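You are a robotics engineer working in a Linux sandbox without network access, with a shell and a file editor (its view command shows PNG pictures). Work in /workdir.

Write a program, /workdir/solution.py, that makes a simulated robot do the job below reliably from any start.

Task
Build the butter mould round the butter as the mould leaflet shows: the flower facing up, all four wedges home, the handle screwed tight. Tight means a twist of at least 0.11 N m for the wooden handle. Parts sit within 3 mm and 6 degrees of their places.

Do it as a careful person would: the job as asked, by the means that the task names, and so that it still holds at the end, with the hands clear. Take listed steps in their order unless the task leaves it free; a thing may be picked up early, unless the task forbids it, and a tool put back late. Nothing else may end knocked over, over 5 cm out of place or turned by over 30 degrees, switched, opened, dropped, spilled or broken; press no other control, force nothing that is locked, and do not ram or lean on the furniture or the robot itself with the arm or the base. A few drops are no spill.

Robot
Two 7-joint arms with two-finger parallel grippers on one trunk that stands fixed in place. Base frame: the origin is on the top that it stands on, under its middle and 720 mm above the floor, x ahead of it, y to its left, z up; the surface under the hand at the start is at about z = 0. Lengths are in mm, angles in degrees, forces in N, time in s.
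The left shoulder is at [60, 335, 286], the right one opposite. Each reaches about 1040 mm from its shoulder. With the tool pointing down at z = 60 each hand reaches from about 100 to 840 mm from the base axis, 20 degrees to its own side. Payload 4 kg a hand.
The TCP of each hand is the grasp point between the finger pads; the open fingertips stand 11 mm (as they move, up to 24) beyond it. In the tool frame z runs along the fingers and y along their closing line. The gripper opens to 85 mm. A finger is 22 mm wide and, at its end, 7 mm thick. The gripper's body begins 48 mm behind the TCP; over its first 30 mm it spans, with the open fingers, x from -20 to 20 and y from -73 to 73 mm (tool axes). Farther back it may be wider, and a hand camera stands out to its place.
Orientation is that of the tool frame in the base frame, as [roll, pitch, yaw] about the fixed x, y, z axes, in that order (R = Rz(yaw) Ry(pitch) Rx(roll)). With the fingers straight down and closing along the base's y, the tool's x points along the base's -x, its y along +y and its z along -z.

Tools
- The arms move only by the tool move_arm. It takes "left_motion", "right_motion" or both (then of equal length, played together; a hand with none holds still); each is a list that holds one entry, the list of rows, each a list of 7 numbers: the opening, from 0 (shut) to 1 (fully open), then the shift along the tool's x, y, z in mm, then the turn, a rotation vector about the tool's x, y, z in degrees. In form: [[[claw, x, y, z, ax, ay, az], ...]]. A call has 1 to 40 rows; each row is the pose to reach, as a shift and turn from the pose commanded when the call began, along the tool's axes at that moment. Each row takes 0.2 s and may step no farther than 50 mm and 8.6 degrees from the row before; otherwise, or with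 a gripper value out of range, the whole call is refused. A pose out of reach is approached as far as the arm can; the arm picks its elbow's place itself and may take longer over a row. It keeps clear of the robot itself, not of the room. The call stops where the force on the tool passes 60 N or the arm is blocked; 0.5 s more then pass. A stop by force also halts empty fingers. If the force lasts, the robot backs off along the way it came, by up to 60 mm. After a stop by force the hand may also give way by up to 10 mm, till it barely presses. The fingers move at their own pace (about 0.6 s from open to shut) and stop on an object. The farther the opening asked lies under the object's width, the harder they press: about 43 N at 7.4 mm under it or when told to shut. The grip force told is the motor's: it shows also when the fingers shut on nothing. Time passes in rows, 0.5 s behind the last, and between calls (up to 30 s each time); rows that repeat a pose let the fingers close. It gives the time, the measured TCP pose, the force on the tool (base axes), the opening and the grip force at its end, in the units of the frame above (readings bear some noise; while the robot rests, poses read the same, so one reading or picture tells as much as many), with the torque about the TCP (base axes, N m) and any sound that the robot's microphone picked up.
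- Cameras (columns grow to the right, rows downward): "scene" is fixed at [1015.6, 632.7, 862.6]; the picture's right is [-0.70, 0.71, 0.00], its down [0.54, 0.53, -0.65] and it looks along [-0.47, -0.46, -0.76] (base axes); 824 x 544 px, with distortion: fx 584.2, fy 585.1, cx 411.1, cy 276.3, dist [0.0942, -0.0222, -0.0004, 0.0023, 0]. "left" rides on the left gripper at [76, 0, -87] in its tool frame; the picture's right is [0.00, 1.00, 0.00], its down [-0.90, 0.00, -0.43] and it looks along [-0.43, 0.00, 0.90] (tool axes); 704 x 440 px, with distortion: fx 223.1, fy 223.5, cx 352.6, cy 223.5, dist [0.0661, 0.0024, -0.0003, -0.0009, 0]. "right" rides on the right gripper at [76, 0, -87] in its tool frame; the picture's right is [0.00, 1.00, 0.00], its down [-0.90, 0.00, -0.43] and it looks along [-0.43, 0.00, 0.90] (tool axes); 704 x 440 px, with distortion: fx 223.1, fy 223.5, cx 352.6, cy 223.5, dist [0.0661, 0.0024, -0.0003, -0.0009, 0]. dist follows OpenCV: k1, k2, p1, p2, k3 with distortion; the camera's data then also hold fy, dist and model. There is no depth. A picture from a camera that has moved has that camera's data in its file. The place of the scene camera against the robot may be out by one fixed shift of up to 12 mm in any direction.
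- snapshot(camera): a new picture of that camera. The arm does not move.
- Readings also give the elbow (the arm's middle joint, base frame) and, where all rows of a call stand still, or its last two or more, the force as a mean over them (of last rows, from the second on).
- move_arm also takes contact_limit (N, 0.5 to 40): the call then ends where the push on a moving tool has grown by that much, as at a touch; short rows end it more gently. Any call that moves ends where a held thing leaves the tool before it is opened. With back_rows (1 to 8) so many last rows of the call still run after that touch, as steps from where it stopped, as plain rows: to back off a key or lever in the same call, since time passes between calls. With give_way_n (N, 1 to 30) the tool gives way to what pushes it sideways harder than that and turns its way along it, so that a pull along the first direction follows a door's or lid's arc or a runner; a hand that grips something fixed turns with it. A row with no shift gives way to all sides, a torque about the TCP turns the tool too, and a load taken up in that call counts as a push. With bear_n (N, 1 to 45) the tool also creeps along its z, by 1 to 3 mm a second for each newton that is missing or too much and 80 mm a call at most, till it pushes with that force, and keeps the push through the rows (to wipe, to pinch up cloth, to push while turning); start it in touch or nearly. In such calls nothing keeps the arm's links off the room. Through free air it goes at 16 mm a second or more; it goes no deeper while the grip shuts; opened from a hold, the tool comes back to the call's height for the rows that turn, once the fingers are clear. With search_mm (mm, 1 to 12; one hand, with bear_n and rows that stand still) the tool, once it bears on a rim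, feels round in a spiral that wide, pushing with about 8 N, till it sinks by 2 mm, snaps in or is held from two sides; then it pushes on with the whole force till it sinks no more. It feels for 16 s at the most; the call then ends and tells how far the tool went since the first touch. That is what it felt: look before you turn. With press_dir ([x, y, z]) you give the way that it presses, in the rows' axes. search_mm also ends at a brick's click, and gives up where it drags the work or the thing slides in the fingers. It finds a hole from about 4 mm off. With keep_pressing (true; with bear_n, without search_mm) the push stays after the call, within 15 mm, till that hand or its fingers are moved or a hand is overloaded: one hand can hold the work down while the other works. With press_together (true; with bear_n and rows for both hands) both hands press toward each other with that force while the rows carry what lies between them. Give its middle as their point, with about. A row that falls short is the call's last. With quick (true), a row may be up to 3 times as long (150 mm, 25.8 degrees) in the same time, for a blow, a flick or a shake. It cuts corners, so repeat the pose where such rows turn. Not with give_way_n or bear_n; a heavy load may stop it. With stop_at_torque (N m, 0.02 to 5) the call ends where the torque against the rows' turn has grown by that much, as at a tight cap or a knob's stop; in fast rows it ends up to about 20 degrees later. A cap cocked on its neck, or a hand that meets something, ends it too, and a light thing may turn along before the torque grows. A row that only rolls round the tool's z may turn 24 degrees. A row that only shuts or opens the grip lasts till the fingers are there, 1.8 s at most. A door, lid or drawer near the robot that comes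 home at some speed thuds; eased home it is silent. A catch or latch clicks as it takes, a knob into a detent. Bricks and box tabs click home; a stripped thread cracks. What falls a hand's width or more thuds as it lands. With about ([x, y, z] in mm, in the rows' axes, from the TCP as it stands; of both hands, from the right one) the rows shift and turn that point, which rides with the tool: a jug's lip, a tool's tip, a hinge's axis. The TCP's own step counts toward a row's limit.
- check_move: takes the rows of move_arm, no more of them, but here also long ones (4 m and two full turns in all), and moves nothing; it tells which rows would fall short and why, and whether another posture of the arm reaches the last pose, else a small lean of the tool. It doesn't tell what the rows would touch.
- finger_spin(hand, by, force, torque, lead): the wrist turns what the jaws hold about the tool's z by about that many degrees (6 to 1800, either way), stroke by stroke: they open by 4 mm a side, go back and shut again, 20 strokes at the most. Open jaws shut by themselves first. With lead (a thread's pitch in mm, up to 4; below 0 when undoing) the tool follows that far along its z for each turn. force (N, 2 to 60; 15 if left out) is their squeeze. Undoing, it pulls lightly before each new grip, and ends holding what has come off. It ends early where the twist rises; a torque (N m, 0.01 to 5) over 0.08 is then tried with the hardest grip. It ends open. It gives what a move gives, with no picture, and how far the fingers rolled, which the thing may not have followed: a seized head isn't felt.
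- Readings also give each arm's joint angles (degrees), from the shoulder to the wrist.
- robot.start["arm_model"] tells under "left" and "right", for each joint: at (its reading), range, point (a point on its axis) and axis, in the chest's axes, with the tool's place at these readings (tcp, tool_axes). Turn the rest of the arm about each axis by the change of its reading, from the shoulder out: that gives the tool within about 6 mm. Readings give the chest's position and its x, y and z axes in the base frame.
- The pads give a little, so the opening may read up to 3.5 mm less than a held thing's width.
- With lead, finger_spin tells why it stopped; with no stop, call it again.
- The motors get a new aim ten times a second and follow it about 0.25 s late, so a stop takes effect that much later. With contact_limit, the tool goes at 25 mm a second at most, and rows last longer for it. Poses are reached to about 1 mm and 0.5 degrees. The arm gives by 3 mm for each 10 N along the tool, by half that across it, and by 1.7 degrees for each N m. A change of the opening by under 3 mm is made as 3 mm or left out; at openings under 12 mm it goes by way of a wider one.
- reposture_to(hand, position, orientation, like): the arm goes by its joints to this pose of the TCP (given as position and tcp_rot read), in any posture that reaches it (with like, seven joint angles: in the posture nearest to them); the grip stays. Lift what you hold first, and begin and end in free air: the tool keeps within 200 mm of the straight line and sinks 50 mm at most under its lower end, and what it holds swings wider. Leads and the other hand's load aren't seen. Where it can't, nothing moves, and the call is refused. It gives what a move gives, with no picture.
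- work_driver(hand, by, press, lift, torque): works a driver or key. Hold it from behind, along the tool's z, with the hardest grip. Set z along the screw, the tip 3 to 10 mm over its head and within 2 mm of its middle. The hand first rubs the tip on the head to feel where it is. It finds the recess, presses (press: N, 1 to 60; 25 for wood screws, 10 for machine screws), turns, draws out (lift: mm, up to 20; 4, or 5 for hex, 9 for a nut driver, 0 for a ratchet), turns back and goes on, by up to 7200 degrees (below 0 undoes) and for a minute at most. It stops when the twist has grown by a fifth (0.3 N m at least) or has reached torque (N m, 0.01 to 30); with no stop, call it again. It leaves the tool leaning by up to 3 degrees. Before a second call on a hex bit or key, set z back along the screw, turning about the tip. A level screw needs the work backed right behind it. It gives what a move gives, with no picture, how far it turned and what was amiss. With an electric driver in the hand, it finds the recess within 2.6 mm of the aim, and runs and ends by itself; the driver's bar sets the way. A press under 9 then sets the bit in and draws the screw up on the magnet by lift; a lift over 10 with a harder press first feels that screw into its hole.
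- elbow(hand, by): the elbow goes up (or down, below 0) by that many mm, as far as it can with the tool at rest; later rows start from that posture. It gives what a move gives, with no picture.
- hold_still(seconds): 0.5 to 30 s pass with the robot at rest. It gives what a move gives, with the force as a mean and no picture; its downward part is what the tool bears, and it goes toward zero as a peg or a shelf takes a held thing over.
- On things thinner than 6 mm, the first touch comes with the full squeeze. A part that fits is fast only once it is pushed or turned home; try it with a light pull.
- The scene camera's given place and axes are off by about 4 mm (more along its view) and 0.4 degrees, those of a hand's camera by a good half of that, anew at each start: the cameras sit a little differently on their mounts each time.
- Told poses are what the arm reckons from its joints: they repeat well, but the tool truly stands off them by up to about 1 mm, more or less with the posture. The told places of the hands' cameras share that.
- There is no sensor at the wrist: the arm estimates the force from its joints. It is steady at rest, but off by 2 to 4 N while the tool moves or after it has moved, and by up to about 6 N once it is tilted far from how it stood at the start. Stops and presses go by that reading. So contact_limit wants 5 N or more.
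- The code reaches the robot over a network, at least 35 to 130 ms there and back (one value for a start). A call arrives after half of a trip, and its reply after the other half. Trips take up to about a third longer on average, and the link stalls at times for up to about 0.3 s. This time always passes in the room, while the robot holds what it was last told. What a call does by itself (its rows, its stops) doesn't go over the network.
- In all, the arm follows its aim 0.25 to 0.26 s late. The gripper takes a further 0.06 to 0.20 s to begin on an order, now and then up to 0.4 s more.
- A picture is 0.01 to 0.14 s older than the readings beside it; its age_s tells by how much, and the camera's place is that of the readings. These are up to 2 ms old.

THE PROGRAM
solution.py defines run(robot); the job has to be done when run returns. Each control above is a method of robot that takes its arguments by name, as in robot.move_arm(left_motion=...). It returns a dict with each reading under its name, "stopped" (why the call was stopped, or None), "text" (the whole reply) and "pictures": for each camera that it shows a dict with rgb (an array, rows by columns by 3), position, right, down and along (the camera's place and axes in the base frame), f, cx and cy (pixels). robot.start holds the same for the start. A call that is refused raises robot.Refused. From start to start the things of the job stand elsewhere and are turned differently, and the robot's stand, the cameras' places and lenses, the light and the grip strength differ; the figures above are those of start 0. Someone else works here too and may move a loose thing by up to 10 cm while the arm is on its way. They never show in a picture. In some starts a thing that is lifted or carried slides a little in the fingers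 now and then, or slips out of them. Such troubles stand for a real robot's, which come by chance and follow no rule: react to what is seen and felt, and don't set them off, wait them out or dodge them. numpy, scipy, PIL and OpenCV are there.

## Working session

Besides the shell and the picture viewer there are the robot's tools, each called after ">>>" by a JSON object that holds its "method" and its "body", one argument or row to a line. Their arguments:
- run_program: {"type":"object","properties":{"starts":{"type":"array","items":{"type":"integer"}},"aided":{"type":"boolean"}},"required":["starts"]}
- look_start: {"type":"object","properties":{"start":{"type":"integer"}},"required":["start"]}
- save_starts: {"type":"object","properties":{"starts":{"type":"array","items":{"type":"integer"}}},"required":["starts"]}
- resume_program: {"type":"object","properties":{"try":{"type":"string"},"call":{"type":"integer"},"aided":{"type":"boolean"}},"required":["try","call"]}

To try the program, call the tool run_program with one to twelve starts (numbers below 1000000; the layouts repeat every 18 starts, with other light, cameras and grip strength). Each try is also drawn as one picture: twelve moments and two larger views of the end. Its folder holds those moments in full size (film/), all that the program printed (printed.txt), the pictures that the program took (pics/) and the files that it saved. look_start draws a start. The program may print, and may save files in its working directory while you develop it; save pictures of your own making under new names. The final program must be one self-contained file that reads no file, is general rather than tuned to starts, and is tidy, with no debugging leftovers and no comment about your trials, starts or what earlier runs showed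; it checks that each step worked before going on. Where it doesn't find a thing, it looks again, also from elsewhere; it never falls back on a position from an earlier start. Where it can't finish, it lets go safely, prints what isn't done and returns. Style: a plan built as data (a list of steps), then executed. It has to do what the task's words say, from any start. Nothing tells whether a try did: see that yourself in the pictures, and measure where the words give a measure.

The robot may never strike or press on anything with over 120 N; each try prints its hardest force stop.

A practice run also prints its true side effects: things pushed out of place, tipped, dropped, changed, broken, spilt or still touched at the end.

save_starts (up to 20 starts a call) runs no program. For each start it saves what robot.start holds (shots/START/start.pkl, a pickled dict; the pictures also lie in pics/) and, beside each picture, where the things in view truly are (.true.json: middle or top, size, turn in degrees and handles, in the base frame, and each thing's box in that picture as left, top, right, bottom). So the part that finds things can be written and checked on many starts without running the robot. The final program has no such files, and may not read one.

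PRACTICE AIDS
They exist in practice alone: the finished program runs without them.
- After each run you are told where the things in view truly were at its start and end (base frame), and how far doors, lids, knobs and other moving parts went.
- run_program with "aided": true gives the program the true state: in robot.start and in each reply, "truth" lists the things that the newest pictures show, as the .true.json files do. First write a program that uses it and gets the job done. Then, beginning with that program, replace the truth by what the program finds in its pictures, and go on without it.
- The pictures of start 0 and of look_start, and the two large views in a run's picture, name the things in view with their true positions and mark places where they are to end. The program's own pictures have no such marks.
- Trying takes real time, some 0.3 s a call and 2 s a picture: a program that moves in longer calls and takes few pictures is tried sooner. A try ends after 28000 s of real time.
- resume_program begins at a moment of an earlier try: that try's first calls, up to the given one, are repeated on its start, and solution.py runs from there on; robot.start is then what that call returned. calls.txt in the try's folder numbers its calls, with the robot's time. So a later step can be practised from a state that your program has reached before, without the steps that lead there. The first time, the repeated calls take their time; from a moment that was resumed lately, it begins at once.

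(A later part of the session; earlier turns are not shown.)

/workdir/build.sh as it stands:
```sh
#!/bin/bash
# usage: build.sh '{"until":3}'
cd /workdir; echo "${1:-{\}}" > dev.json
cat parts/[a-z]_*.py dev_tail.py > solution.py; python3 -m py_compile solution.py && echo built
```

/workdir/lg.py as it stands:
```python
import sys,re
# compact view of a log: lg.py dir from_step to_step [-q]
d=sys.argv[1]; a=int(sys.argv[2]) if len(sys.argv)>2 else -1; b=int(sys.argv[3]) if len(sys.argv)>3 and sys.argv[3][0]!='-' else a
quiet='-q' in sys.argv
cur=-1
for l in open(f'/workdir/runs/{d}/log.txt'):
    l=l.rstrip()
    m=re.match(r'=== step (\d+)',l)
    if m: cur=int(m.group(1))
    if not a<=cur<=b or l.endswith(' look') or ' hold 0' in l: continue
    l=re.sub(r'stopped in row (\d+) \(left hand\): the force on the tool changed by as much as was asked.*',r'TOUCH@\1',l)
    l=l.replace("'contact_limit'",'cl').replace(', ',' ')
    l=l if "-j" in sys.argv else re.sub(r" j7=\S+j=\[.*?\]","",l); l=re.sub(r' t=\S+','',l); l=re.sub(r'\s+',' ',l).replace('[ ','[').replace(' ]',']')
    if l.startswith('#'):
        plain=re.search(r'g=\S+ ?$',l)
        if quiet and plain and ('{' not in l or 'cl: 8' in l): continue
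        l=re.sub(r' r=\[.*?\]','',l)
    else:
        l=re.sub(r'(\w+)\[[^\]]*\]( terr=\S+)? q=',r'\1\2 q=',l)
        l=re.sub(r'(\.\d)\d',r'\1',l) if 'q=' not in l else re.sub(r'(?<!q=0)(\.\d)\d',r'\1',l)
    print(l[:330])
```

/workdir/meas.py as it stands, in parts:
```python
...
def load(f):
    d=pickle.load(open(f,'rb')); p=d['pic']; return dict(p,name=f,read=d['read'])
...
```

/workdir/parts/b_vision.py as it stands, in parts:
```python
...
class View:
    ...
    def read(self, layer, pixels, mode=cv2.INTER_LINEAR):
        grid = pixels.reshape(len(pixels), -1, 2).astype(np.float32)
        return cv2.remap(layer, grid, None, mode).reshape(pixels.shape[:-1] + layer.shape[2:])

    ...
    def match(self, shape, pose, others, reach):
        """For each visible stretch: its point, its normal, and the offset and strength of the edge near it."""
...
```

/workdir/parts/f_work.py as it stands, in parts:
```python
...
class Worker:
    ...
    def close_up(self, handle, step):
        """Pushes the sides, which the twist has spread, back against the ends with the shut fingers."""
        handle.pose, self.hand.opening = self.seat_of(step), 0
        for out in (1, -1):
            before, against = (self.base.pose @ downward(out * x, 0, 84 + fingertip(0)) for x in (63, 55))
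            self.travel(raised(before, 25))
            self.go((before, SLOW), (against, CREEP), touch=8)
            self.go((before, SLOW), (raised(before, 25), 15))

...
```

```bash
cd /workdir && sed -i 's/for x in (63, 55))/for x in (62, 54.3))/' parts/f_work.py && ./build.sh '{"patience":5}'
```

```text
built
```

>>> {"method": "run_program", "body": {
  "starts": [9,10,11,12],
  "aided": true
}}

```text
start 9: the program ran to its end; ended at 680 s after 348 calls; force stops 0; side effects: none; picture: runs/021_start9/film.png
truly, at the start (base frame, mm): mould end middle [484.0, -70.0, 46.0], turned -166.0 degrees; mould side middle [601.0, -41.0, 43.0], turned 104.0 degrees; mould end middle [426.0, -84.0, 46.0], turned -166.0 degrees; mould side middle [542.0, -55.0, 43.0], turned 104.0 degrees; locking wedge middle [622.0, 409.0, 47.0], turned 94.0 degrees; locking wedge middle [619.0, 454.0, 47.0], turned 94.0 degrees; locking wedge middle [616.0, 500.0, 47.0], turned 94.0 degrees; locking wedge middle [613.0, 546.0, 47.0], turned 94.0 degrees; flower plate middle [527.0, 386.0, 18.0], turned -176.0 degrees; cold butter block middle [521.0, 471.0, 29.0], turned -176.0 degrees; mould lid middle [515.0, 555.0, 32.0], turned -176.0 degrees; wooden handle middle [287.0, 588.0, 17.0], turned 135.0 degrees; mould wall board middle [518.0, -61.0, 5.0], turned 104.0 degrees; mould leaflet middle [255.0, 223.0, 133.0], turned 90.0 degrees; butter board middle [513.0, 470.0, 21.0], turned 94.0 degrees; mould base middle [500.0, 200.0, 15.0], turned 90.0 degrees
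truly, at the end (base frame, mm): mould end middle [501.0, 260.0, 60.0], turned -90.0 degrees; mould side middle [536.0, 199.0, 63.0], turned 90.0 degrees; mould end middle [500.0, 140.0, 60.0], turned -90.0 degrees; mould side middle [464.0, 201.0, 63.0], turned 90.0 degrees; locking wedge middle [552.0, 259.0, 80.0], turned 89.0 degrees; locking wedge middle [551.0, 139.0, 80.0], turned 90.0 degrees; locking wedge middle [450.0, 261.0, 80.0], turned 90.0 degrees; locking wedge middle [449.0, 140.0, 80.0], turned 90.0 degrees; mould lid middle [500.0, 199.0, 105.0], turned 89.0 degrees; wooden handle middle [500.0, 199.0, 140.0], turned 68.0 degrees; butter board middle [513.0, 470.0, 21.0], turned 94.0 degrees; mould base middle [500.0, 200.0, 15.0], turned 90.0 degrees; mould leaflet middle [255.0, 223.0, 133.0], turned 90.0 degrees
Setback: the handle has slipped.
The mould is built.
cpu 72 calls 348

start 10: the program ran to its end; ended at 676 s after 334 calls; force stops 0; side effects: none; picture: runs/021_start10/film.png
truly, at the start (base frame, mm): mould end middle [474.0, -64.0, 46.0], turned -174.0 degrees; mould side middle [593.0, -52.0, 43.0], turned 96.0 degrees; mould end middle [414.0, -70.0, 46.0], turned -174.0 degrees; mould side middle [533.0, -58.0, 43.0], turned 96.0 degrees; locking wedge middle [610.0, 409.0, 47.0], turned 95.0 degrees; locking wedge middle [606.0, 455.0, 47.0], turned 95.0 degrees; locking wedge middle [602.0, 501.0, 47.0], turned 95.0 degrees; locking wedge middle [597.0, 547.0, 47.0], turned 95.0 degrees; flower plate middle [664.0, 183.0, 8.0], turned 31.0 degrees; cold butter block middle [507.0, 469.0, 29.0], turned -175.0 degrees; mould lid middle [499.0, 554.0, 32.0], turned -175.0 degrees; wooden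 handle middle [288.0, 627.0, 17.0], turned -59.0 degrees; butter board middle [499.0, 469.0, 21.0], turned 95.0 degrees; mould wall board middle [508.0, -61.0, 5.0], turned 96.0 degrees; bottled plums jar middle [564.0, 920.0, 283.0], turned -12.0 degrees; mould base middle [500.0, 200.0, 15.0], turned 90.0 degrees
truly, at the end (base frame, mm): mould end middle [501.0, 260.0, 60.0], turned -90.0 degrees; mould side middle [464.0, 200.0, 63.0], turned 90.0 degrees; mould end middle [500.0, 140.0, 60.0], turned -90.0 degrees; mould side middle [536.0, 199.0, 63.0], turned 89.0 degrees; locking wedge middle [551.0, 259.0, 80.0], turned 89.0 degrees; locking wedge middle [550.0, 139.0, 80.0], turned 89.0 degrees; locking wedge middle [450.0, 260.0, 80.0], turned 90.0 degrees; locking wedge middle [449.0, 140.0, 80.0], turned 89.0 degrees; mould lid middle [500.0, 200.0, 105.0], turned 89.0 degrees; wooden handle middle [500.0, 200.0, 140.0], turned 88.0 degrees; butter board middle [499.0, 469.0, 21.0], turned 95.0 degrees; mould base middle [500.0, 200.0, 15.0], turned 90.0 degrees; mould leaflet middle [246.0, 214.0, 133.0], turned 89.0 degrees
Setback: the end has slipped.
The mould is built.
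cpu 70 calls 334

start 11: the program ran to its end; ended at 476 s after 269 calls; force stops 0; side effects: mould butter broken; picture: runs/021_start11/film.png
truly, at the start (base frame, mm): mould end middle [484.0, -54.0, 46.0], turned 168.0 degrees; mould side middle [601.0, -80.0, 43.0], turned 78.0 degrees; mould end middle [425.0, -41.0, 46.0], turned 168.0 degrees; mould side middle [542.0, -67.0, 43.0], turned 78.0 degrees; locking wedge middle [605.0, 399.0, 47.0], turned 91.0 degrees; locking wedge middle [605.0, 445.0, 47.0], turned 91.0 degrees; locking wedge middle [604.0, 491.0, 47.0], turned 91.0 degrees; locking wedge middle [603.0, 537.0, 47.0], turned 91.0 degrees; flower plate middle [672.0, 229.0, 8.0], turned -134.0 degrees; cold butter block middle [507.0, 466.0, 29.0], turned -179.0 degrees; mould lid middle [506.0, 551.0, 32.0], turned -179.0 degrees; wooden handle middle [689.0, 378.0, 17.0], turned 61.0 degrees; butter board middle [499.0, 466.0, 21.0], turned 91.0 degrees; mould base middle [500.0, 200.0, 15.0], turned 90.0 degrees; mould leaflet middle [245.0, 224.0, 133.0], turned 89.0 degrees; mould wall board middle [518.0, -62.0, 5.0], turned 78.0 degrees
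truly, at the end (base frame, mm): mould end middle [500.0, 140.0, 60.0], turned -90.0 degrees; mould side middle [601.0, -80.0, 43.0], turned 78.0 degrees; mould end middle [500.0, 260.0, 60.0], turned -90.0 degrees; mould side middle [542.0, -67.0, 43.0], turned 78.0 degrees; locking wedge middle [605.0, 399.0, 47.0], turned 91.0 degrees; locking wedge middle [605.0, 445.0, 47.0], turned 91.0 degrees; locking wedge middle [604.0, 491.0, 47.0], turned 91.0 degrees; locking wedge middle [603.0, 537.0, 47.0], turned 91.0 degrees; flower plate middle [500.0, 199.0, 38.0], turned 90.0 degrees; cold butter block middle [454.0, 491.0, 29.0], turned -180.0 degrees; mould lid middle [508.0, 549.0, 32.0], turned 177.0 degrees; wooden handle middle [689.0, 378.0, 17.0], turned 61.0 degrees; butter board middle [499.0, 466.0, 21.0], turned 91.0 degrees; mould base middle [500.0, 200.0, 15.0], turned 90.0 degrees; mould leaflet middle [245.0, 224.0, 133.0], turned 89.0 degrees; bottled pears jar middle [443.0, 930.0, -37.0], turned 8.0 degrees
Setback: the fingers missed the butter.
Setback: the butter is not where it was.
Setback: the fingers missed the butter.
Setback: the fingers missed the butter.
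Setback: the fingers missed the butter.
Setback: the fingers missed the butter.
cpu 119 calls 269

start 12: the program ran to its end; ended at 637 s after 315 calls; force stops 0; side effects: none; picture: runs/021_start12/film.png
truly, at the start (base frame, mm): mould end middle [487.0, -44.0, 46.0], turned 174.0 degrees; mould side middle [606.0, -56.0, 43.0], turned 84.0 degrees; mould end middle [427.0, -38.0, 46.0], turned 174.0 degrees; mould side middle [546.0, -50.0, 43.0], turned 84.0 degrees; locking wedge middle [615.0, 396.0, 47.0], turned 90.0 degrees; locking wedge middle [615.0, 442.0, 47.0], turned 90.0 degrees; locking wedge middle [615.0, 488.0, 47.0], turned 90.0 degrees; locking wedge middle [615.0, 534.0, 47.0], turned 90.0 degrees; flower plate middle [576.0, 683.0, 8.0], turned -121.0 degrees; cold butter block middle [518.0, 465.0, 29.0], turned 180.0 degrees; mould lid middle [518.0, 550.0, 32.0], turned 180.0 degrees; wooden handle middle [328.0, 483.0, 17.0], turned 56.0 degrees; butter board middle [510.0, 465.0, 21.0], turned 90.0 degrees; mould leaflet middle [249.0, 239.0, 133.0], turned 94.0 degrees; mould wall board middle [521.0, -48.0, 5.0], turned 84.0 degrees; mould base middle [500.0, 200.0, 15.0], turned 90.0 degrees
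truly, at the end (base frame, mm): mould end middle [501.0, 260.0, 60.0], turned -91.0 degrees; mould side middle [463.0, 200.0, 63.0], turned 89.0 degrees; mould end middle [500.0, 140.0, 60.0], turned -91.0 degrees; mould side middle [537.0, 199.0, 63.0], turned 89.0 degrees; locking wedge middle [552.0, 259.0, 80.0], turned 89.0 degrees; locking wedge middle [550.0, 139.0, 80.0], turned 89.0 degrees; locking wedge middle [450.0, 261.0, 80.0], turned 89.0 degrees; locking wedge middle [449.0, 141.0, 80.0], turned 89.0 degrees; mould lid middle [500.0, 199.0, 105.0], turned 88.0 degrees; wooden handle middle [500.0, 199.0, 140.0], turned 109.0 degrees; butter board middle [510.0, 465.0, 21.0], turned 90.0 degrees; mould base middle [500.0, 200.0, 15.0], turned 90.0 degrees; mould leaflet middle [249.0, 238.0, 133.0], turned 94.0 degrees
The mould is built.
cpu 62 calls 315
```

```bash
cd /workdir && python3 lg.py 021_start11 3 3 | grep -v "host\|review" | sed -E 's/F=\[[^]]*\] //' | cut -c1-170 | awk '/SETBACK/{c++} c<1 || /inspect|SETB|found|move 1 |cl: 8|grip/' | head -64; python3 - <<'E'
import pickle,glob,os
last=None
for n in sorted(int(os.path.basename(f)[:-4]) for f in glob.glob('runs/021_start11/views/*.pkl')):
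    t=[(x['centre'],x['yaw'],x['tilt'],x['size']) for x in pickle.load(open(f'runs/021_start11/views/{n:03d}.pkl','rb'))['truth'] if 'butter block' in x['name']]
    if t and t!=last: print(n,t); last=t
E
```

```text
=== step 3 butter (resume at call 79) cpu 43
 grip: butter[506.9 465.6 9.1 0. 0.0 0.8] terr=0.9 1.4 [506.9 465.6 37.6 -180. 0.0 0.8] 74 [499.5 199.9 46.1 -0.0 -0.0 -90.0] [499.6 199.9 74.6 179.9 -0.0 -90.0]
#80 move 15 p=[452.8 429.7 112.6] w=74.0 g=0.1
#82 move 4 p=[506.9 465.5 87.4] w=74.0 g=0.2
 inspect: butter terr=0.9 q=0.69 l=54 n=169 [506.6 465.9 8.9 0.0 0.0 0.7] fit#26
#84 move 2 p=[506.6 465.8 87.4] w=74.0 g=0.1
#85 move 12 {cl: 8} p=[506.4 465.4 36.9] w=74.0 g=0.1
#86 move 1 p=[506.5 465.3 37.2] w=50.5 g=0.0 stopped in row 1 (left hand): the held thing left the tool; the commanded pose is now the measured one
#87 move 2 p=[506.6 465.4 37.3] w=50.5 g=0.0
#88 move 1 p=[506.6 465.4 37.3] w=58.5 g=0.0
#89 move 1 p=[506.6 465.4 37.2] w=49.2 g=0.0
#90 move 2 p=[506.6 465.4 37.2] w=49.2 g=0.0
#91 move 1 p=[506.6 465.4 37.2] w=58.5 g=0.1
#92 move 1 p=[506.5 465.3 37.1] w=48.5 g=0.0
#93 move 2 p=[506.6 465.3 37.1] w=48.5 g=0.1
#94 move 1 p=[506.5 465.4 37.1] w=58.5 g=0.0
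#95 move 1 p=[506.5 465.3 37.0] w=48.5 g=0.1
#96 move 2 p=[506.5 465.3 37.0] w=48.5 g=0.1
#97 move 1 p=[506.5 465.3 37.0] w=58.5 g=0.0
#98 move 1 p=[506.5 465.3 37.0] w=47.5 g=0.3
#99 move 2 p=[506.5 465.3 37.0] w=47.5 g=1.3
#100 move 1 p=[506.5 465.3 36.9] w=58.8 g=0.0
#101 move 1 p=[506.5 465.3 36.9] w=48.0 g=0.3
#102 move 2 p=[506.5 465.3 36.9] w=48.0 g=0.3
#103 move 1 p=[506.5 465.3 36.9] w=58.0 g=0.1
#104 move 1 p=[506.5 465.3 36.9] w=58.0 g=0.1
 SETBACK the fingers missed the butter (resume at call 104) cpu 43
#106 move 1 p=[506.5 465.3 36.9] w=58.0 g=0.0
 found: butter terr=2.2 q=0.71 l=67 n=340 [507.4 467.1 9.7 -0. 0. 0.5]
#116 move 1 p=[495.0 436.1 170.2] w=84.8 g=0.1
 grip: butter[507.4 467.1 9.7 -0.0 0. 0.5] terr=2.2 1.4 [507.4 467.1 38.2 179.9 0. 0.5] 74 [499.5 199.9 46.1 -0.0 -0.0 -90.0] [499.6 199.9 74.6 179.9 -0.0 -90.0]
 inspect: butter terr=57.3 q=0.15 l=13 n=168 [505.9 481.1 9.6 -0. 0. -7.2] fit#27
#121 move 1 p=[507.2 467.4 88.4] w=74.0 g=0.0
 SETBACK the butter is not where it was (resume at call 121) cpu 51
#123 move 1 p=[507.2 467.4 88.3] w=74.0 g=0.1
 found: butter terr=1.7 q=0.66 l=67 n=312 [453.4 486.5 10.4 0.0 -0.0 0.2]
#133 move 1 p=[461.6 399.4 170.3] w=84.8 g=0.1
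 grip: butter[453.4 486.5 10.4 0.0 -0.0 0.2] terr=1.7 1.4 [453.4 486.5 44.9 -179.9 -0.0 0.2] 74 [499.5 199.9 46.1 -0.0 -0.0 -90.0] [499.6 199.9 80.6 179.9 -0.0 -90.0]
 inspect: butter terr=1.7 q=0.61 l=48 n=169 [452.9 486.5 9.5 0.0 -0.0 0.4] fit#28
#139 move 11 {cl: 8} p=[453.1 486.4 44.1] w=74.0 g=0.0
#140 move 1 p=[453.2 486.5 44.1] w=50.0 g=0.0
#142 move 1 p=[453.2 486.4 44.1] w=58.0 g=0.1
#143 move 1 p=[453.2 486.4 44.1] w=48.8 g=0.1
#145 move 1 p=[453.2 486.4 44.1] w=58.0 g=0.1
#146 move 1 p=[453.2 486.4 44.1] w=48.8 g=0.0
#148 move 1 p=[453.2 486.4 44.1] w=58.0 g=0.0
#149 move 1 p=[453.2 486.4 44.2] w=48.0 g=0.6
#151 move 1 p=[453.2 486.4 44.1] w=58.0 g=0.1
#152 move 1 p=[453.2 486.4 44.1] w=48.0 g=0.7
#154 move 1 p=[453.2 486.4 44.1] w=58.0 g=0.0
#155 move 1 p=[453.2 486.4 44.1] w=47.5 g=1.5
#157 move 1 p=[453.2 486.4 44.1] w=47.5 g=1.5
 SETBACK the fingers missed the butter (resume at call 157) cpu 58
#159 move 1 p=[453.2 486.4 44.1] w=55.5 g=0.0
 found: butter terr=2.2 q=0.67 l=58 n=323 [453.1 487.9 9.5 0.0 0.0 -0.0]
#169 move 1 p=[409.3 456.3 170.2] w=85.2 g=0.1
 grip: butter[453.1 487.9 9.3 0.0 0.0 -0.0] terr=2.2 1.4 [453.1 487.8 43.8 -179.9 0.0 -0.0] 74 [499.5 199.9 46.1 -0.0 -0.0 -90.0] [499.6 199.9 80.6 179.9 -0.0 -90.0]
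 inspect: butter terr=2.2 q=0.63 l=45 n=169 [452.8 487.9 9.5 0.0 0.0 0.1] fit#29
#175 move 11 {cl: 8} p=[452.2 487.7 44.3] w=74.5 g=0.2
#176 move 1 p=[453.1 488.2 46.4] w=50.5 g=0.8
#178 move 1 p=[453.1 488.1 45.2] w=58.8 g=0.1
#179 move 1 p=[452.8 487.9 44.0] w=49.5 g=0.0
#181 move 1 p=[453.0 487.9 44.4] w=58.5 g=0.1
#182 move 1 p=[453.0 487.9 44.4] w=48.5 g=0.0
3 [([507.0, 466.0, 29.0], -179.0, 0, [100.0, 52.0, 38.0])]
109 [([508.0, 465.0, 29.0], -179.0, 0, [100.0, 52.0, 38.0])]
118 [([453.0, 485.0, 29.0], -180.0, 0, [100.0, 52.0, 38.0])]
162 [([454.0, 486.0, 29.0], -180.0, 0, [100.0, 52.0, 38.0])]
199 [([454.0, 488.0, 29.0], -180.0, 0, [100.0, 52.0, 38.0])]
237 [([454.0, 490.0, 29.0], -180.0, 0, [100.0, 52.0, 38.0])]
```

```bash
cd /workdir && python3 - <<'E'
import re,glob
for d in sorted(glob.glob('runs/0*_start*')):
    try: L=open(d+'/log.txt').read().split('\n')
    except: continue
    gs=[float(x) for l in L for x in re.findall(r' g=(\S+)',l)]
    i=[k for k,l in enumerate(L) if 'inspect: butter' in l]
    for k in i[:2]:
        rows=[re.match(r'#\d+ t=(\S+) \w+ (\d+).* w=(\S+) g=(\S+)',l) for l in L[k:k+14]]
        rows=[m for m in rows if m][1:8]
        print(d[5:],max(gs),' '.join(f"[{float(m[1])-float(rows[0][1]):.1f}s {m[3]} {m[4]}]" for m in rows))
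E
grep -n "^#8[5-7] " runs/021_start11/log.txt | cut -c1-420; cat runs/021_start11/printed.txt | head -3; ls runs/021_start11 runs | head -70 | tr '\n' ' '
```

```text
006_start0 43.3 [0.0s 74.0 0.1] [1.1s 51.2 0.7] [2.1s 51.2 1.0] [7.2s 50.8 0.0] [8.5s 50.8 0.1] [9.9s 50.8 0.0]
011_start0 43.3 [0.0s 74.0 0.1] [1.1s 50.5 3.1] [2.1s 50.5 1.8] [7.1s 50.5 2.3] [8.5s 50.5 2.4] [10.0s 50.5 1.8]
013_start2 36.5 [0.0s 74.0 0.0] [1.0s 50.8 2.1] [2.1s 50.8 2.3] [3.5s 50.8 1.9] [9.0s 50.8 1.6] [10.9s 50.8 1.3]
013_start3 33.7 [0.0s 74.0 0.0] [1.2s 50.8 2.0] [2.1s 50.8 2.5] [3.4s 50.8 2.0] [8.6s 50.8 2.1] [10.3s 50.8 1.7]
013_start4 37.1 [0.0s 73.9 0.2] [1.0s 50.9 1.4] [2.0s 50.9 2.3] [3.4s 50.6 1.6] [8.4s 50.6 1.9] [9.9s 85.1 0.1] [12.1s 85.1 0.0]
013_start5 45.5 [0.0s 73.8 0.0] [1.2s 50.4 2.5] [2.2s 50.4 3.5] [3.7s 50.4 2.5] [8.9s 50.4 2.5] [10.7s 50.4 1.9]
013_start6 43.4 [0.0s 73.9 0.0] [1.1s 50.9 2.3] [2.1s 50.9 2.4] [3.5s 50.6 1.9] [8.7s 50.6 2.4] [10.4s 50.6 1.7]
014_start0 43.3 [0.0s 74.0 0.1] [1.2s 50.5 2.7] [2.3s 50.5 2.7] [3.8s 50.5 2.1] [8.9s 50.5 1.8] [10.8s 50.5 2.3]
015_start0 43.4 [0.0s 74.0 0.0] [1.2s 50.5 2.7] [2.3s 50.5 2.1] [3.8s 50.5 2.0] [8.9s 50.5 1.4] [10.7s 50.5 2.0]
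015_start1 30.7 [0.0s 74.0 0.1] [1.0s 50.0 4.4] [1.9s 50.0 4.4] [3.4s 50.0 3.7] [8.4s 50.0 3.5] [10.1s 50.0 3.6]
016_start1 30.6 [0.0s 74.0 0.1] [1.2s 50.0 4.2] [2.2s 50.0 4.0] [3.6s 50.0 3.3] [8.4s 50.0 3.5] [10.8s 50.0 3.9]
018_start0 43.3 [0.0s 74.0 0.0] [1.1s 50.5 2.4] [2.1s 50.5 2.1] [3.6s 50.5 2.1] [8.6s 50.5 2.3] [11.1s 50.5 2.1]
018_start2 36.5 [0.0s 74.0 0.0] [1.1s 50.8 2.6] [2.1s 50.8 2.1] [3.6s 50.4 2.1] [8.6s 50.4 1.8] [11.1s 50.4 2.0]
018_start3 33.5 [0.0s 74.0 0.1] [1.1s 50.8 2.0] [2.1s 50.8 2.0] [3.0s 57.5 0.0] [4.0s 50.5 2.5] [5.0s 50.5 2.5] [6.4s 50.5 2.2]
018_start4 37.4 [0.0s 73.9 0.2] [1.0s 49.9 3.6] [2.0s 49.9 4.5] [3.5s 49.9 3.4] [8.2s 49.9 4.1] [10.7s 49.9 3.7]
019_start5 45.5 [0.0s 73.8 0.1] [1.2s 50.4 2.9] [2.2s 50.4 2.4] [3.7s 50.4 2.4] [8.6s 50.4 2.3] [11.2s 50.4 2.4]
019_start6 43.3 [0.0s 73.9 0.1] [1.0s 50.6 2.7] [2.0s 50.6 1.9] [3.0s 58.2 0.0] [3.9s 50.6 2.5] [4.9s 50.6 3.5] [6.3s 50.6 2.8]
019_start7 43.9 [0.0s 73.9 0.0] [1.0s 49.6 4.0] [1.9s 49.6 4.3] [3.3s 49.6 4.5] [6.4s 48.3 0.1] [7.1s 48.3 0.1] [8.1s 48.3 0.0]
019_start7 43.9 [0.0s 74.2 0.2] [1.2s 49.6 4.9] [2.1s 49.6 4.8] [3.5s 49.6 4.4] [7.5s 49.6 5.0] [9.8s 49.6 4.0]
019_start8 31.6 [0.0s 74.1 0.1] [1.0s 50.0 4.3] [1.9s 50.0 4.0] [3.4s 50.0 3.5] [8.4s 50.0 4.0] [10.9s 50.0 3.8]
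021_start10 42.4 [0.0s 74.0 0.1] [1.2s 49.6 4.8] [2.2s 49.6 4.8] [3.6s 49.6 4.6] [8.4s 49.6 4.5] [10.3s 49.6 4.1]
021_start11 36.6 [0.0s 74.0 0.1] [1.7s 50.5 0.0] [2.8s 50.5 0.0] [3.9s 58.5 0.0] [5.0s 49.2 0.0] [6.0s 49.2 0.0] [7.1s 58.5 0.1]
021_start11 36.6 [0.0s 74.0 0.0] [0.8s 74.0 0.1] [2.5s 74.0 0.1] [6.0s 84.8 0.0] [9.9s 84.8 0.0] [12.0s 84.8 0.0] [16.0s 84.8 0.0]
021_start12 37.4 [0.0s 74.1 0.1] [1.1s 50.8 2.2] [2.1s 50.8 2.5] [3.5s 50.8 2.0] [7.6s 50.5 2.4] [9.1s 50.5 2.3] [11.2s 50.5 2.5]
021_start9 27.5 [0.0s 74.0 0.1] [1.7s 50.9 1.7] [2.7s 50.9 1.4] [3.8s 58.8 0.0] [5.0s 50.4 2.4] [5.9s 50.4 2.8] [7.3s 50.4 1.8]
138:#85 t=171.8 move 12 {'contact_limit': 8} p=[506.4 465.4 36.9] r=[-179.6 0.1 0.5] F=[3.3 1.2 1.9] w=74.0 g=0.1 j7=17.2,16,sag=0,j=[-16 42 2 102 -1 36] 
139:#86 t=173.5 move 1  p=[506.5 465.3 37.2] r=[-179.8 -0.1 0.6] F=[2.0 0.9 1.0] w=50.5 g=0.0 j7=17.5,16,sag=1,j=[-16 42 1 102 -1 36] stopped in row 1 (left hand): the held thing left the tool; the commanded pose is now the measured one
140:#87 t=174.6 move 2  p=[506.6 465.4 37.3] r=[-179.8 -0.1 0.6] F=[2.0 0.9 1.0] w=50.5 g=0.0 j7=17.5,16,sag=1,j=[-16 42 1 102 -1 36] 
Setback: the fingers missed the butter.
Setback: the butter is not where it was.
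Setback: the fingers missed the butter.
runs: 002_start0 003_start0 004_start0 005_start0 005_start1 005_start2 005_start3 005_start4 005_start5 005_start6 005_start7 005_start8 006_start0 007_start0 008_start0 009_start1 009_start2 010_start2 010_start3 011_start0 012_start0 013_start1 013_start2 013_start3 013_start4 013_start5 013_start6 014_start0 015_start0 015_start1 016_start1 017_start1 018_start0 018_start2 018_start3 018_start4 019_start5 019_start6 019_start7 019_start8 020_start6 021_start10 021_start11 021_start12 021_start9  runs/021_start11: calls.txt film film.png fits hunts log.txt pics printed.txt residuals.txt solution.py state104.pkl state116.pkl state121.pkl state133.pkl state157.pkl state169.pkl state194.pkl state206.pkl state231.pkl state244.pkl state269.pkl state43.pkl 
```

```bash
cd /workdir && cat > solution.py <<'E'
def run(robot):
    def op(mm, n=1):
        r = robot.move_arm(left_motion=[[[mm/85,0,0,0,0,0,0]]*n])
        return f"{mm}:{r['left_gripper_width']}/{r['left_grasp_force']}" + ('!' if r['stopped'] else '') + f"@{r['t']}"
    for i in range(6):
        print(op(49.7), op(49.7,2), op(74))
E
sed -n 84,88p runs/021_start11/calls.txt | cut -c1-200
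```

```text
84 168.7 s move_arm
85 171.8 s move_arm
86 173.5 s move_arm
87 174.6 s move_arm
88 175.7 s move_arm
```

>>> {"method": "resume_program", "body": {
  "try": "021_start11",
  "call": 85
}}

```text
start 11: the program ran to its end; ended at 193 s after 18 calls; force stops 0; side effects: mould butter broken; picture: runs/022_start11/film.png
truly, at the start (base frame, mm): mould end middle [484.0, -54.0, 46.0], turned 168.0 degrees; mould side middle [601.0, -80.0, 43.0], turned 78.0 degrees; mould end middle [425.0, -41.0, 46.0], turned 168.0 degrees; mould side middle [542.0, -67.0, 43.0], turned 78.0 degrees; locking wedge middle [605.0, 399.0, 47.0], turned 91.0 degrees; locking wedge middle [605.0, 445.0, 47.0], turned 91.0 degrees; locking wedge middle [604.0, 491.0, 47.0], turned 91.0 degrees; locking wedge middle [603.0, 537.0, 47.0], turned 91.0 degrees; flower plate middle [672.0, 229.0, 8.0], turned -134.0 degrees; cold butter block middle [507.0, 466.0, 29.0], turned -179.0 degrees; mould lid middle [506.0, 551.0, 32.0], turned -179.0 degrees; wooden handle middle [689.0, 378.0, 17.0], turned 61.0 degrees; butter board middle [499.0, 466.0, 21.0], turned 91.0 degrees; mould base middle [500.0, 200.0, 15.0], turned 90.0 degrees; mould leaflet middle [245.0, 224.0, 133.0], turned 89.0 degrees; mould wall board middle [518.0, -62.0, 5.0], turned 78.0 degrees
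truly, at the end (base frame, mm): mould end middle [500.0, 140.0, 60.0], turned -90.0 degrees; mould side middle [601.0, -80.0, 43.0], turned 78.0 degrees; mould end middle [500.0, 260.0, 60.0], turned -90.0 degrees; mould side middle [542.0, -67.0, 43.0], turned 78.0 degrees; locking wedge middle [605.0, 399.0, 47.0], turned 91.0 degrees; locking wedge middle [605.0, 445.0, 47.0], turned 91.0 degrees; locking wedge middle [604.0, 491.0, 47.0], turned 91.0 degrees; locking wedge middle [603.0, 537.0, 47.0], turned 91.0 degrees; flower plate middle [500.0, 199.0, 38.0], turned 90.0 degrees; cold butter block middle [508.0, 465.0, 29.0], turned -179.0 degrees; mould lid middle [506.0, 551.0, 32.0], turned -179.0 degrees; wooden handle middle [689.0, 378.0, 17.0], turned 61.0 degrees; butter board middle [499.0, 466.0, 21.0], turned 91.0 degrees; mould base middle [500.0, 200.0, 15.0], turned 90.0 degrees; mould leaflet middle [245.0, 224.0, 133.0], turned 89.0 degrees
49.7:50.5/0.0!@173.5 49.7:50.5/0.0@174.6 74:74.5/0.1@175.9
49.7:50.5/0.0@177.1 49.7:50.5/0.0@178.3 74:74.5/0.1@179.3
49.7:50.5/0.1@180.4 49.7:50.5/0.0@181.5 74:74.5/0.0@182.7
49.7:50.5/0.1@183.8 49.7:50.5/0.1@184.9 74:74.5/0.1@186.1
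49.7:50.5/0.0@187.4 49.7:50.5/0.1@188.5 74:74.5/0.0@189.7
49.7:50.5/0.1@190.8 49.7:50.5/0.1@191.9 74:74.5/0.0@193.1
```

```bash
cd /workdir && cat > solution.py <<'E'
def run(robot):
    def op(*mms):
        r = robot.move_arm(left_motion=[[[mm/85,0,0,0,0,0,0] for mm in mms]])
        return f"{mms[-1]}:{r['left_gripper_width']}/{r['left_grasp_force']}" + ('!' if r['stopped'] else '') + f" {r['left_ft_force']}"
    print(op(57), op(53.5))
    for t in (50.3, 49.7, 49.7, 49.2, 48.7, 48.2, 47.7, 47.2, 46.7):
        print(op(t), op(t, t), op(57), op(t + 3.2))
E
```

```text
(no output)
```

>>> {"method": "resume_program", "body": {
  "try": "021_start11",
  "call": 85
}}

```text
start 11: the program ran to its end; ended at 214 s after 38 calls; force stops 0; side effects: mould butter broken; picture: runs/023_start11/film.png
truly, at the start (base frame, mm): mould end middle [484.0, -54.0, 46.0], turned 168.0 degrees; mould side middle [601.0, -80.0, 43.0], turned 78.0 degrees; mould end middle [425.0, -41.0, 46.0], turned 168.0 degrees; mould side middle [542.0, -67.0, 43.0], turned 78.0 degrees; locking wedge middle [605.0, 399.0, 47.0], turned 91.0 degrees; locking wedge middle [605.0, 445.0, 47.0], turned 91.0 degrees; locking wedge middle [604.0, 491.0, 47.0], turned 91.0 degrees; locking wedge middle [603.0, 537.0, 47.0], turned 91.0 degrees; flower plate middle [672.0, 229.0, 8.0], turned -134.0 degrees; cold butter block middle [507.0, 466.0, 29.0], turned -179.0 degrees; mould lid middle [506.0, 551.0, 32.0], turned -179.0 degrees; wooden handle middle [689.0, 378.0, 17.0], turned 61.0 degrees; butter board middle [499.0, 466.0, 21.0], turned 91.0 degrees; mould base middle [500.0, 200.0, 15.0], turned 90.0 degrees; mould leaflet middle [245.0, 224.0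, 133.0], turned 89.0 degrees; mould wall board middle [518.0, -62.0, 5.0], turned 78.0 degrees
truly, at the end (base frame, mm): mould end middle [500.0, 140.0, 60.0], turned -90.0 degrees; mould side middle [601.0, -80.0, 43.0], turned 78.0 degrees; mould end middle [500.0, 260.0, 60.0], turned -90.0 degrees; mould side middle [542.0, -67.0, 43.0], turned 78.0 degrees; locking wedge middle [605.0, 399.0, 47.0], turned 91.0 degrees; locking wedge middle [605.0, 445.0, 47.0], turned 91.0 degrees; locking wedge middle [604.0, 491.0, 47.0], turned 91.0 degrees; locking wedge middle [603.0, 537.0, 47.0], turned 91.0 degrees; flower plate middle [500.0, 199.0, 38.0], turned 90.0 degrees; cold butter block middle [508.0, 466.0, 29.0], turned -180.0 degrees; mould lid middle [506.0, 551.0, 32.0], turned -179.0 degrees; wooden handle middle [689.0, 378.0, 17.0], turned 61.0 degrees; butter board middle [499.0, 466.0, 21.0], turned 91.0 degrees; mould base middle [500.0, 200.0, 15.0], turned 90.0 degrees; mould leaflet middle [245.0, 224.0, 133.0], turned 89.0 degrees
57:56.8/0.1 [3.3, 1.1, 1.9] 53.5:54.0/0.1 [1.7, 1.5, 1.9]
50.3:50.0/4.0 [2.4, 0.2, -0.1] 50.3:50.0/4.4 [2.5, 0.0, -0.1] 57:56.8/0.1 [2.2, 0.4, -0.3] 53.5:53.5/0.0 [2.2, 0.4, -0.4]
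49.7:50.5/2.6 [2.2, 0.5, -0.1] 49.7:50.5/2.5 [2.3, 0.5, -0.1] 57:57.5/0.1 [2.2, 0.4, -0.3] 52.900000000000006:53.5/0.1 [2.2, 0.4, -0.4]
49.7:50.5/2.4 [2.3, 0.4, -0.2] 49.7:50.5/2.8 [2.3, 0.4, -0.2] 57:57.2/0.0 [2.1, 0.4, -0.4] 52.900000000000006:53.2/0.0 [2.1, 0.4, -0.3]
49.2:50.8/1.7 [1.9, -0.1, -0.5] 49.2:49.2/0.2! [1.9, -0.1, -0.6] 57:57.2/0.0 [1.9, -0.1, -0.6] 52.400000000000006:52.5/0.1 [1.9, -0.1, -0.6]
48.7:49.2/0.1 [1.9, -0.1, -0.6] 48.7:49.2/0.1 [1.9, -0.1, -0.6] 57:57.2/0.0 [1.9, -0.1, -0.6] 51.900000000000006:52.5/0.1 [2.0, -0.1, -0.6]
48.2:48.5/0.1 [2.0, -0.1, -0.6] 48.2:48.5/0.0 [1.9, -0.1, -0.6] 57:57.2/0.0 [2.0, -0.1, -0.6] 51.400000000000006:51.2/0.1 [2.0, -0.1, -0.6]
47.7:47.5/0.4 [2.0, -0.1, -0.5] 47.7:47.5/0.9 [2.0, 0.0, -0.5] 57:57.5/0.1 [1.9, -0.1, -0.6] 50.900000000000006:51.5/0.1 [1.9, -0.1, -0.6]
47.2:47.5/1.3 [1.9, -0.1, -0.5] 47.2:47.5/0.6 [2.0, 0.0, -0.5] 57:56.8/0.0 [1.9, -0.1, -0.6] 50.400000000000006:50.8/0.0 [3.4, 1.7, -0.7]
46.7:47.2/1.7 [3.4, 1.7, -0.7] 46.7:47.2/1.0 [3.3, 1.6, -0.7] 57:57.2/0.1 [3.3, 1.6, -0.7] 49.900000000000006:50.0/0.1 [3.4, 1.7, -0.8]
```

```bash
cd /workdir && cat > solution.py <<'E'
def run(robot):
    T=[0]
    def op(*mms, z=0):
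        r = robot.move_arm(left_motion=[[[mm/85,0,0,z,0,0,0] for mm in mms]])
        dt=r['t']-T[0]; T[0]=r['t']
        return f"{r['left_gripper_width']}" + (f"/{r['left_grasp_force']}" if r['left_grasp_force']>0.3 else '') + ('!' if r['stopped'] else '')+('s' if dt>1.55 else '')
    for t in (50.4, 50.1):
        print(t, *(f"{op(54+0.4*k)}>{op(t)}" for k in range(14)))
    op(70); op(70, z=-45)
    for t in (50.4, 50.1):
        print('air', t, *(f"{op(54+0.4*k)}>{op(t)}" for k in range(14)))
    for d in (0.5, 1, 1.3, 1.6, 2, 2.5, 2.9):
        print(d, op(60), op(50), op(50-d), op(50-d), op(50-d, 50-d), op(50-d), end='; ')
E
```

```text
(no output)
```

>>> {"method": "resume_program", "body": {
  "try": "021_start11",
  "call": 85
}}

```text
start 11: the program ran to its end; ended at 341 s after 156 calls; force stops 0; side effects: mould butter broken; picture: runs/024_start11/film.png
truly, at the start (base frame, mm): mould end middle [484.0, -54.0, 46.0], turned 168.0 degrees; mould side middle [601.0, -80.0, 43.0], turned 78.0 degrees; mould end middle [425.0, -41.0, 46.0], turned 168.0 degrees; mould side middle [542.0, -67.0, 43.0], turned 78.0 degrees; locking wedge middle [605.0, 399.0, 47.0], turned 91.0 degrees; locking wedge middle [605.0, 445.0, 47.0], turned 91.0 degrees; locking wedge middle [604.0, 491.0, 47.0], turned 91.0 degrees; locking wedge middle [603.0, 537.0, 47.0], turned 91.0 degrees; flower plate middle [672.0, 229.0, 8.0], turned -134.0 degrees; cold butter block middle [507.0, 466.0, 29.0], turned -179.0 degrees; mould lid middle [506.0, 551.0, 32.0], turned -179.0 degrees; wooden handle middle [689.0, 378.0, 17.0], turned 61.0 degrees; butter board middle [499.0, 466.0, 21.0], turned 91.0 degrees; mould base middle [500.0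, 200.0, 15.0], turned 90.0 degrees; mould leaflet middle [245.0, 224.0, 133.0], turned 89.0 degrees; mould wall board middle [518.0, -62.0, 5.0], turned 78.0 degrees
truly, at the end (base frame, mm): mould end middle [500.0, 140.0, 60.0], turned -90.0 degrees; mould side middle [601.0, -80.0, 43.0], turned 78.0 degrees; mould end middle [500.0, 260.0, 60.0], turned -90.0 degrees; mould side middle [542.0, -67.0, 43.0], turned 78.0 degrees; locking wedge middle [605.0, 399.0, 47.0], turned 91.0 degrees; locking wedge middle [605.0, 445.0, 47.0], turned 91.0 degrees; locking wedge middle [604.0, 491.0, 47.0], turned 91.0 degrees; locking wedge middle [603.0, 537.0, 47.0], turned 91.0 degrees; flower plate middle [500.0, 199.0, 38.0], turned 90.0 degrees; cold butter block middle [508.0, 466.0, 29.0], turned -179.0 degrees; mould lid middle [506.0, 551.0, 32.0], turned -179.0 degrees; wooden handle middle [689.0, 378.0, 17.0], turned 61.0 degrees; butter board middle [499.0, 466.0, 21.0], turned 91.0 degrees; mould base middle [500.0, 200.0, 15.0], turned 90.0 degrees; mould leaflet middle [245.0, 224.0, 133.0], turned 89.0 degrees
50.4 54.0s>50.0/4.7 54.8>50.0/4.2 54.8>49.5/4.1 55.5>49.5/4.2 55.5>50.0/4.5 55.5>50.0/3.5 56.8>50.0/3.9 56.8>50.0/3.6 57.5>50.0/4.2 57.5>50.0/4.3 57.5>50.0/4.1 58.8>50.0/4.8 58.8>50.0/4.1 60.0>50.0/4.5
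50.1 54.0>50.5/2.5 54.5>49.5/4.4 54.8>48.0/26.7 55.2>50.0 56.0>50.0 56.0>50.0 56.0>50.0 57.2>50.0 57.2>50.0 58.0>50.0 58.0>50.0 58.0>50.0 59.2>50.0 59.2>50.0
air 50.4 54.0>50.0 54.0>50.0 55.2>50.0 55.2>50.0 56.0>50.0 56.0>50.0 56.0>50.0 57.2>50.0 57.2>50.0 58.0>50.0 58.0>50.0 58.0>50.0 59.2>50.0 59.2>50.0
air 50.1 54.0>50.0 54.0>50.0 55.2>50.0 55.2>50.0 56.0>50.0 56.0>50.0 56.0>50.0 57.2>50.0 57.2>50.0 58.0>50.0 58.0>50.0 58.0>50.0 59.2>50.0 59.2>50.0
0.5 60.0 50.0 50.0 50.0 50.0 50.0; 1 60.0 50.0 50.0 50.0 50.0 50.0; 1.3 60.0 50.0 50.0 50.0 50.0 50.0; 1.6 60.0 50.0 50.0 50.0 50.0 50.0; 2 60.0 50.0 47.2 47.2 47.2 47.2; 2.5 60.0 50.0 47.2 47.2 47.2 47.2; 2.9 60.0 50.0 47.2 47.2 47.2 47.2;
```

```bash
cd /workdir && cat > solution.py <<'E'
import json, random
def run(robot):
    T=[0]; D=[]
    def op(*mms, z=0):
        r = robot.move_arm(left_motion=[[[mm/85,0,0,z,0,0,0] for mm in mms]])
        dt=r['t']-T[0]; T[0]=r['t']
        return r['left_gripper_width'], r['left_grasp_force'], round(dt,1), bool(r['stopped'])
    random.seed(1); dented=False
    for t in (51.6, 51.3, 51.0, 50.8, 50.6, 50.4):
        for k in range(24):
            s=random.choice((55,56,58,62,74))+random.random()
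            a=op(s); b=op(t); D.append(('b',s,t,a,b))
            if b[1]>7 or b[3]: dented=True; break
        if dented: break
    op(70); op(70, z=-45)
    for k in range(120):
        s=random.choice((54,55,56,58,62,74))+random.random(); t=49+2.5*random.random()
        a=op(s); b=op(t); D.append(('a',s,t,a,b))
    json.dump(D,open('d.json','w'))
E
```

```text
(no output)
```

>>> {"method": "resume_program", "body": {
  "try": "021_start11",
  "call": 85
}}

```text
start 11: the program ran to its end; ended at 778 s after 530 calls; force stops 0; side effects: none; picture: runs/025_start11/film.png
truly, at the start (base frame, mm): mould end middle [484.0, -54.0, 46.0], turned 168.0 degrees; mould side middle [601.0, -80.0, 43.0], turned 78.0 degrees; mould end middle [425.0, -41.0, 46.0], turned 168.0 degrees; mould side middle [542.0, -67.0, 43.0], turned 78.0 degrees; locking wedge middle [605.0, 399.0, 47.0], turned 91.0 degrees; locking wedge middle [605.0, 445.0, 47.0], turned 91.0 degrees; locking wedge middle [604.0, 491.0, 47.0], turned 91.0 degrees; locking wedge middle [603.0, 537.0, 47.0], turned 91.0 degrees; flower plate middle [672.0, 229.0, 8.0], turned -134.0 degrees; cold butter block middle [507.0, 466.0, 29.0], turned -179.0 degrees; mould lid middle [506.0, 551.0, 32.0], turned -179.0 degrees; wooden handle middle [689.0, 378.0, 17.0], turned 61.0 degrees; butter board middle [499.0, 466.0, 21.0], turned 91.0 degrees; mould base middle [500.0, 200.0, 15.0], turned 90.0 degrees; mould leaflet middle [245.0, 224.0, 133.0], turned 89.0 degrees; mould wall board middle [518.0, -62.0, 5.0], turned 78.0 degrees
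truly, at the end (base frame, mm): mould end middle [500.0, 140.0, 60.0], turned -90.0 degrees; mould side middle [601.0, -80.0, 43.0], turned 78.0 degrees; mould end middle [500.0, 260.0, 60.0], turned -90.0 degrees; mould side middle [542.0, -67.0, 43.0], turned 78.0 degrees; locking wedge middle [605.0, 399.0, 47.0], turned 91.0 degrees; locking wedge middle [605.0, 445.0, 47.0], turned 91.0 degrees; locking wedge middle [604.0, 491.0, 47.0], turned 91.0 degrees; locking wedge middle [603.0, 537.0, 47.0], turned 91.0 degrees; flower plate middle [500.0, 199.0, 38.0], turned 90.0 degrees; cold butter block middle [507.0, 465.0, 29.0], turned -179.0 degrees; mould lid middle [506.0, 551.0, 32.0], turned -179.0 degrees; wooden handle middle [689.0, 378.0, 17.0], turned 61.0 degrees; butter board middle [499.0, 466.0, 21.0], turned 91.0 degrees; mould base middle [500.0, 200.0, 15.0], turned 90.0 degrees; mould leaflet middle [245.0, 224.0, 133.0], turned 89.0 degrees
```

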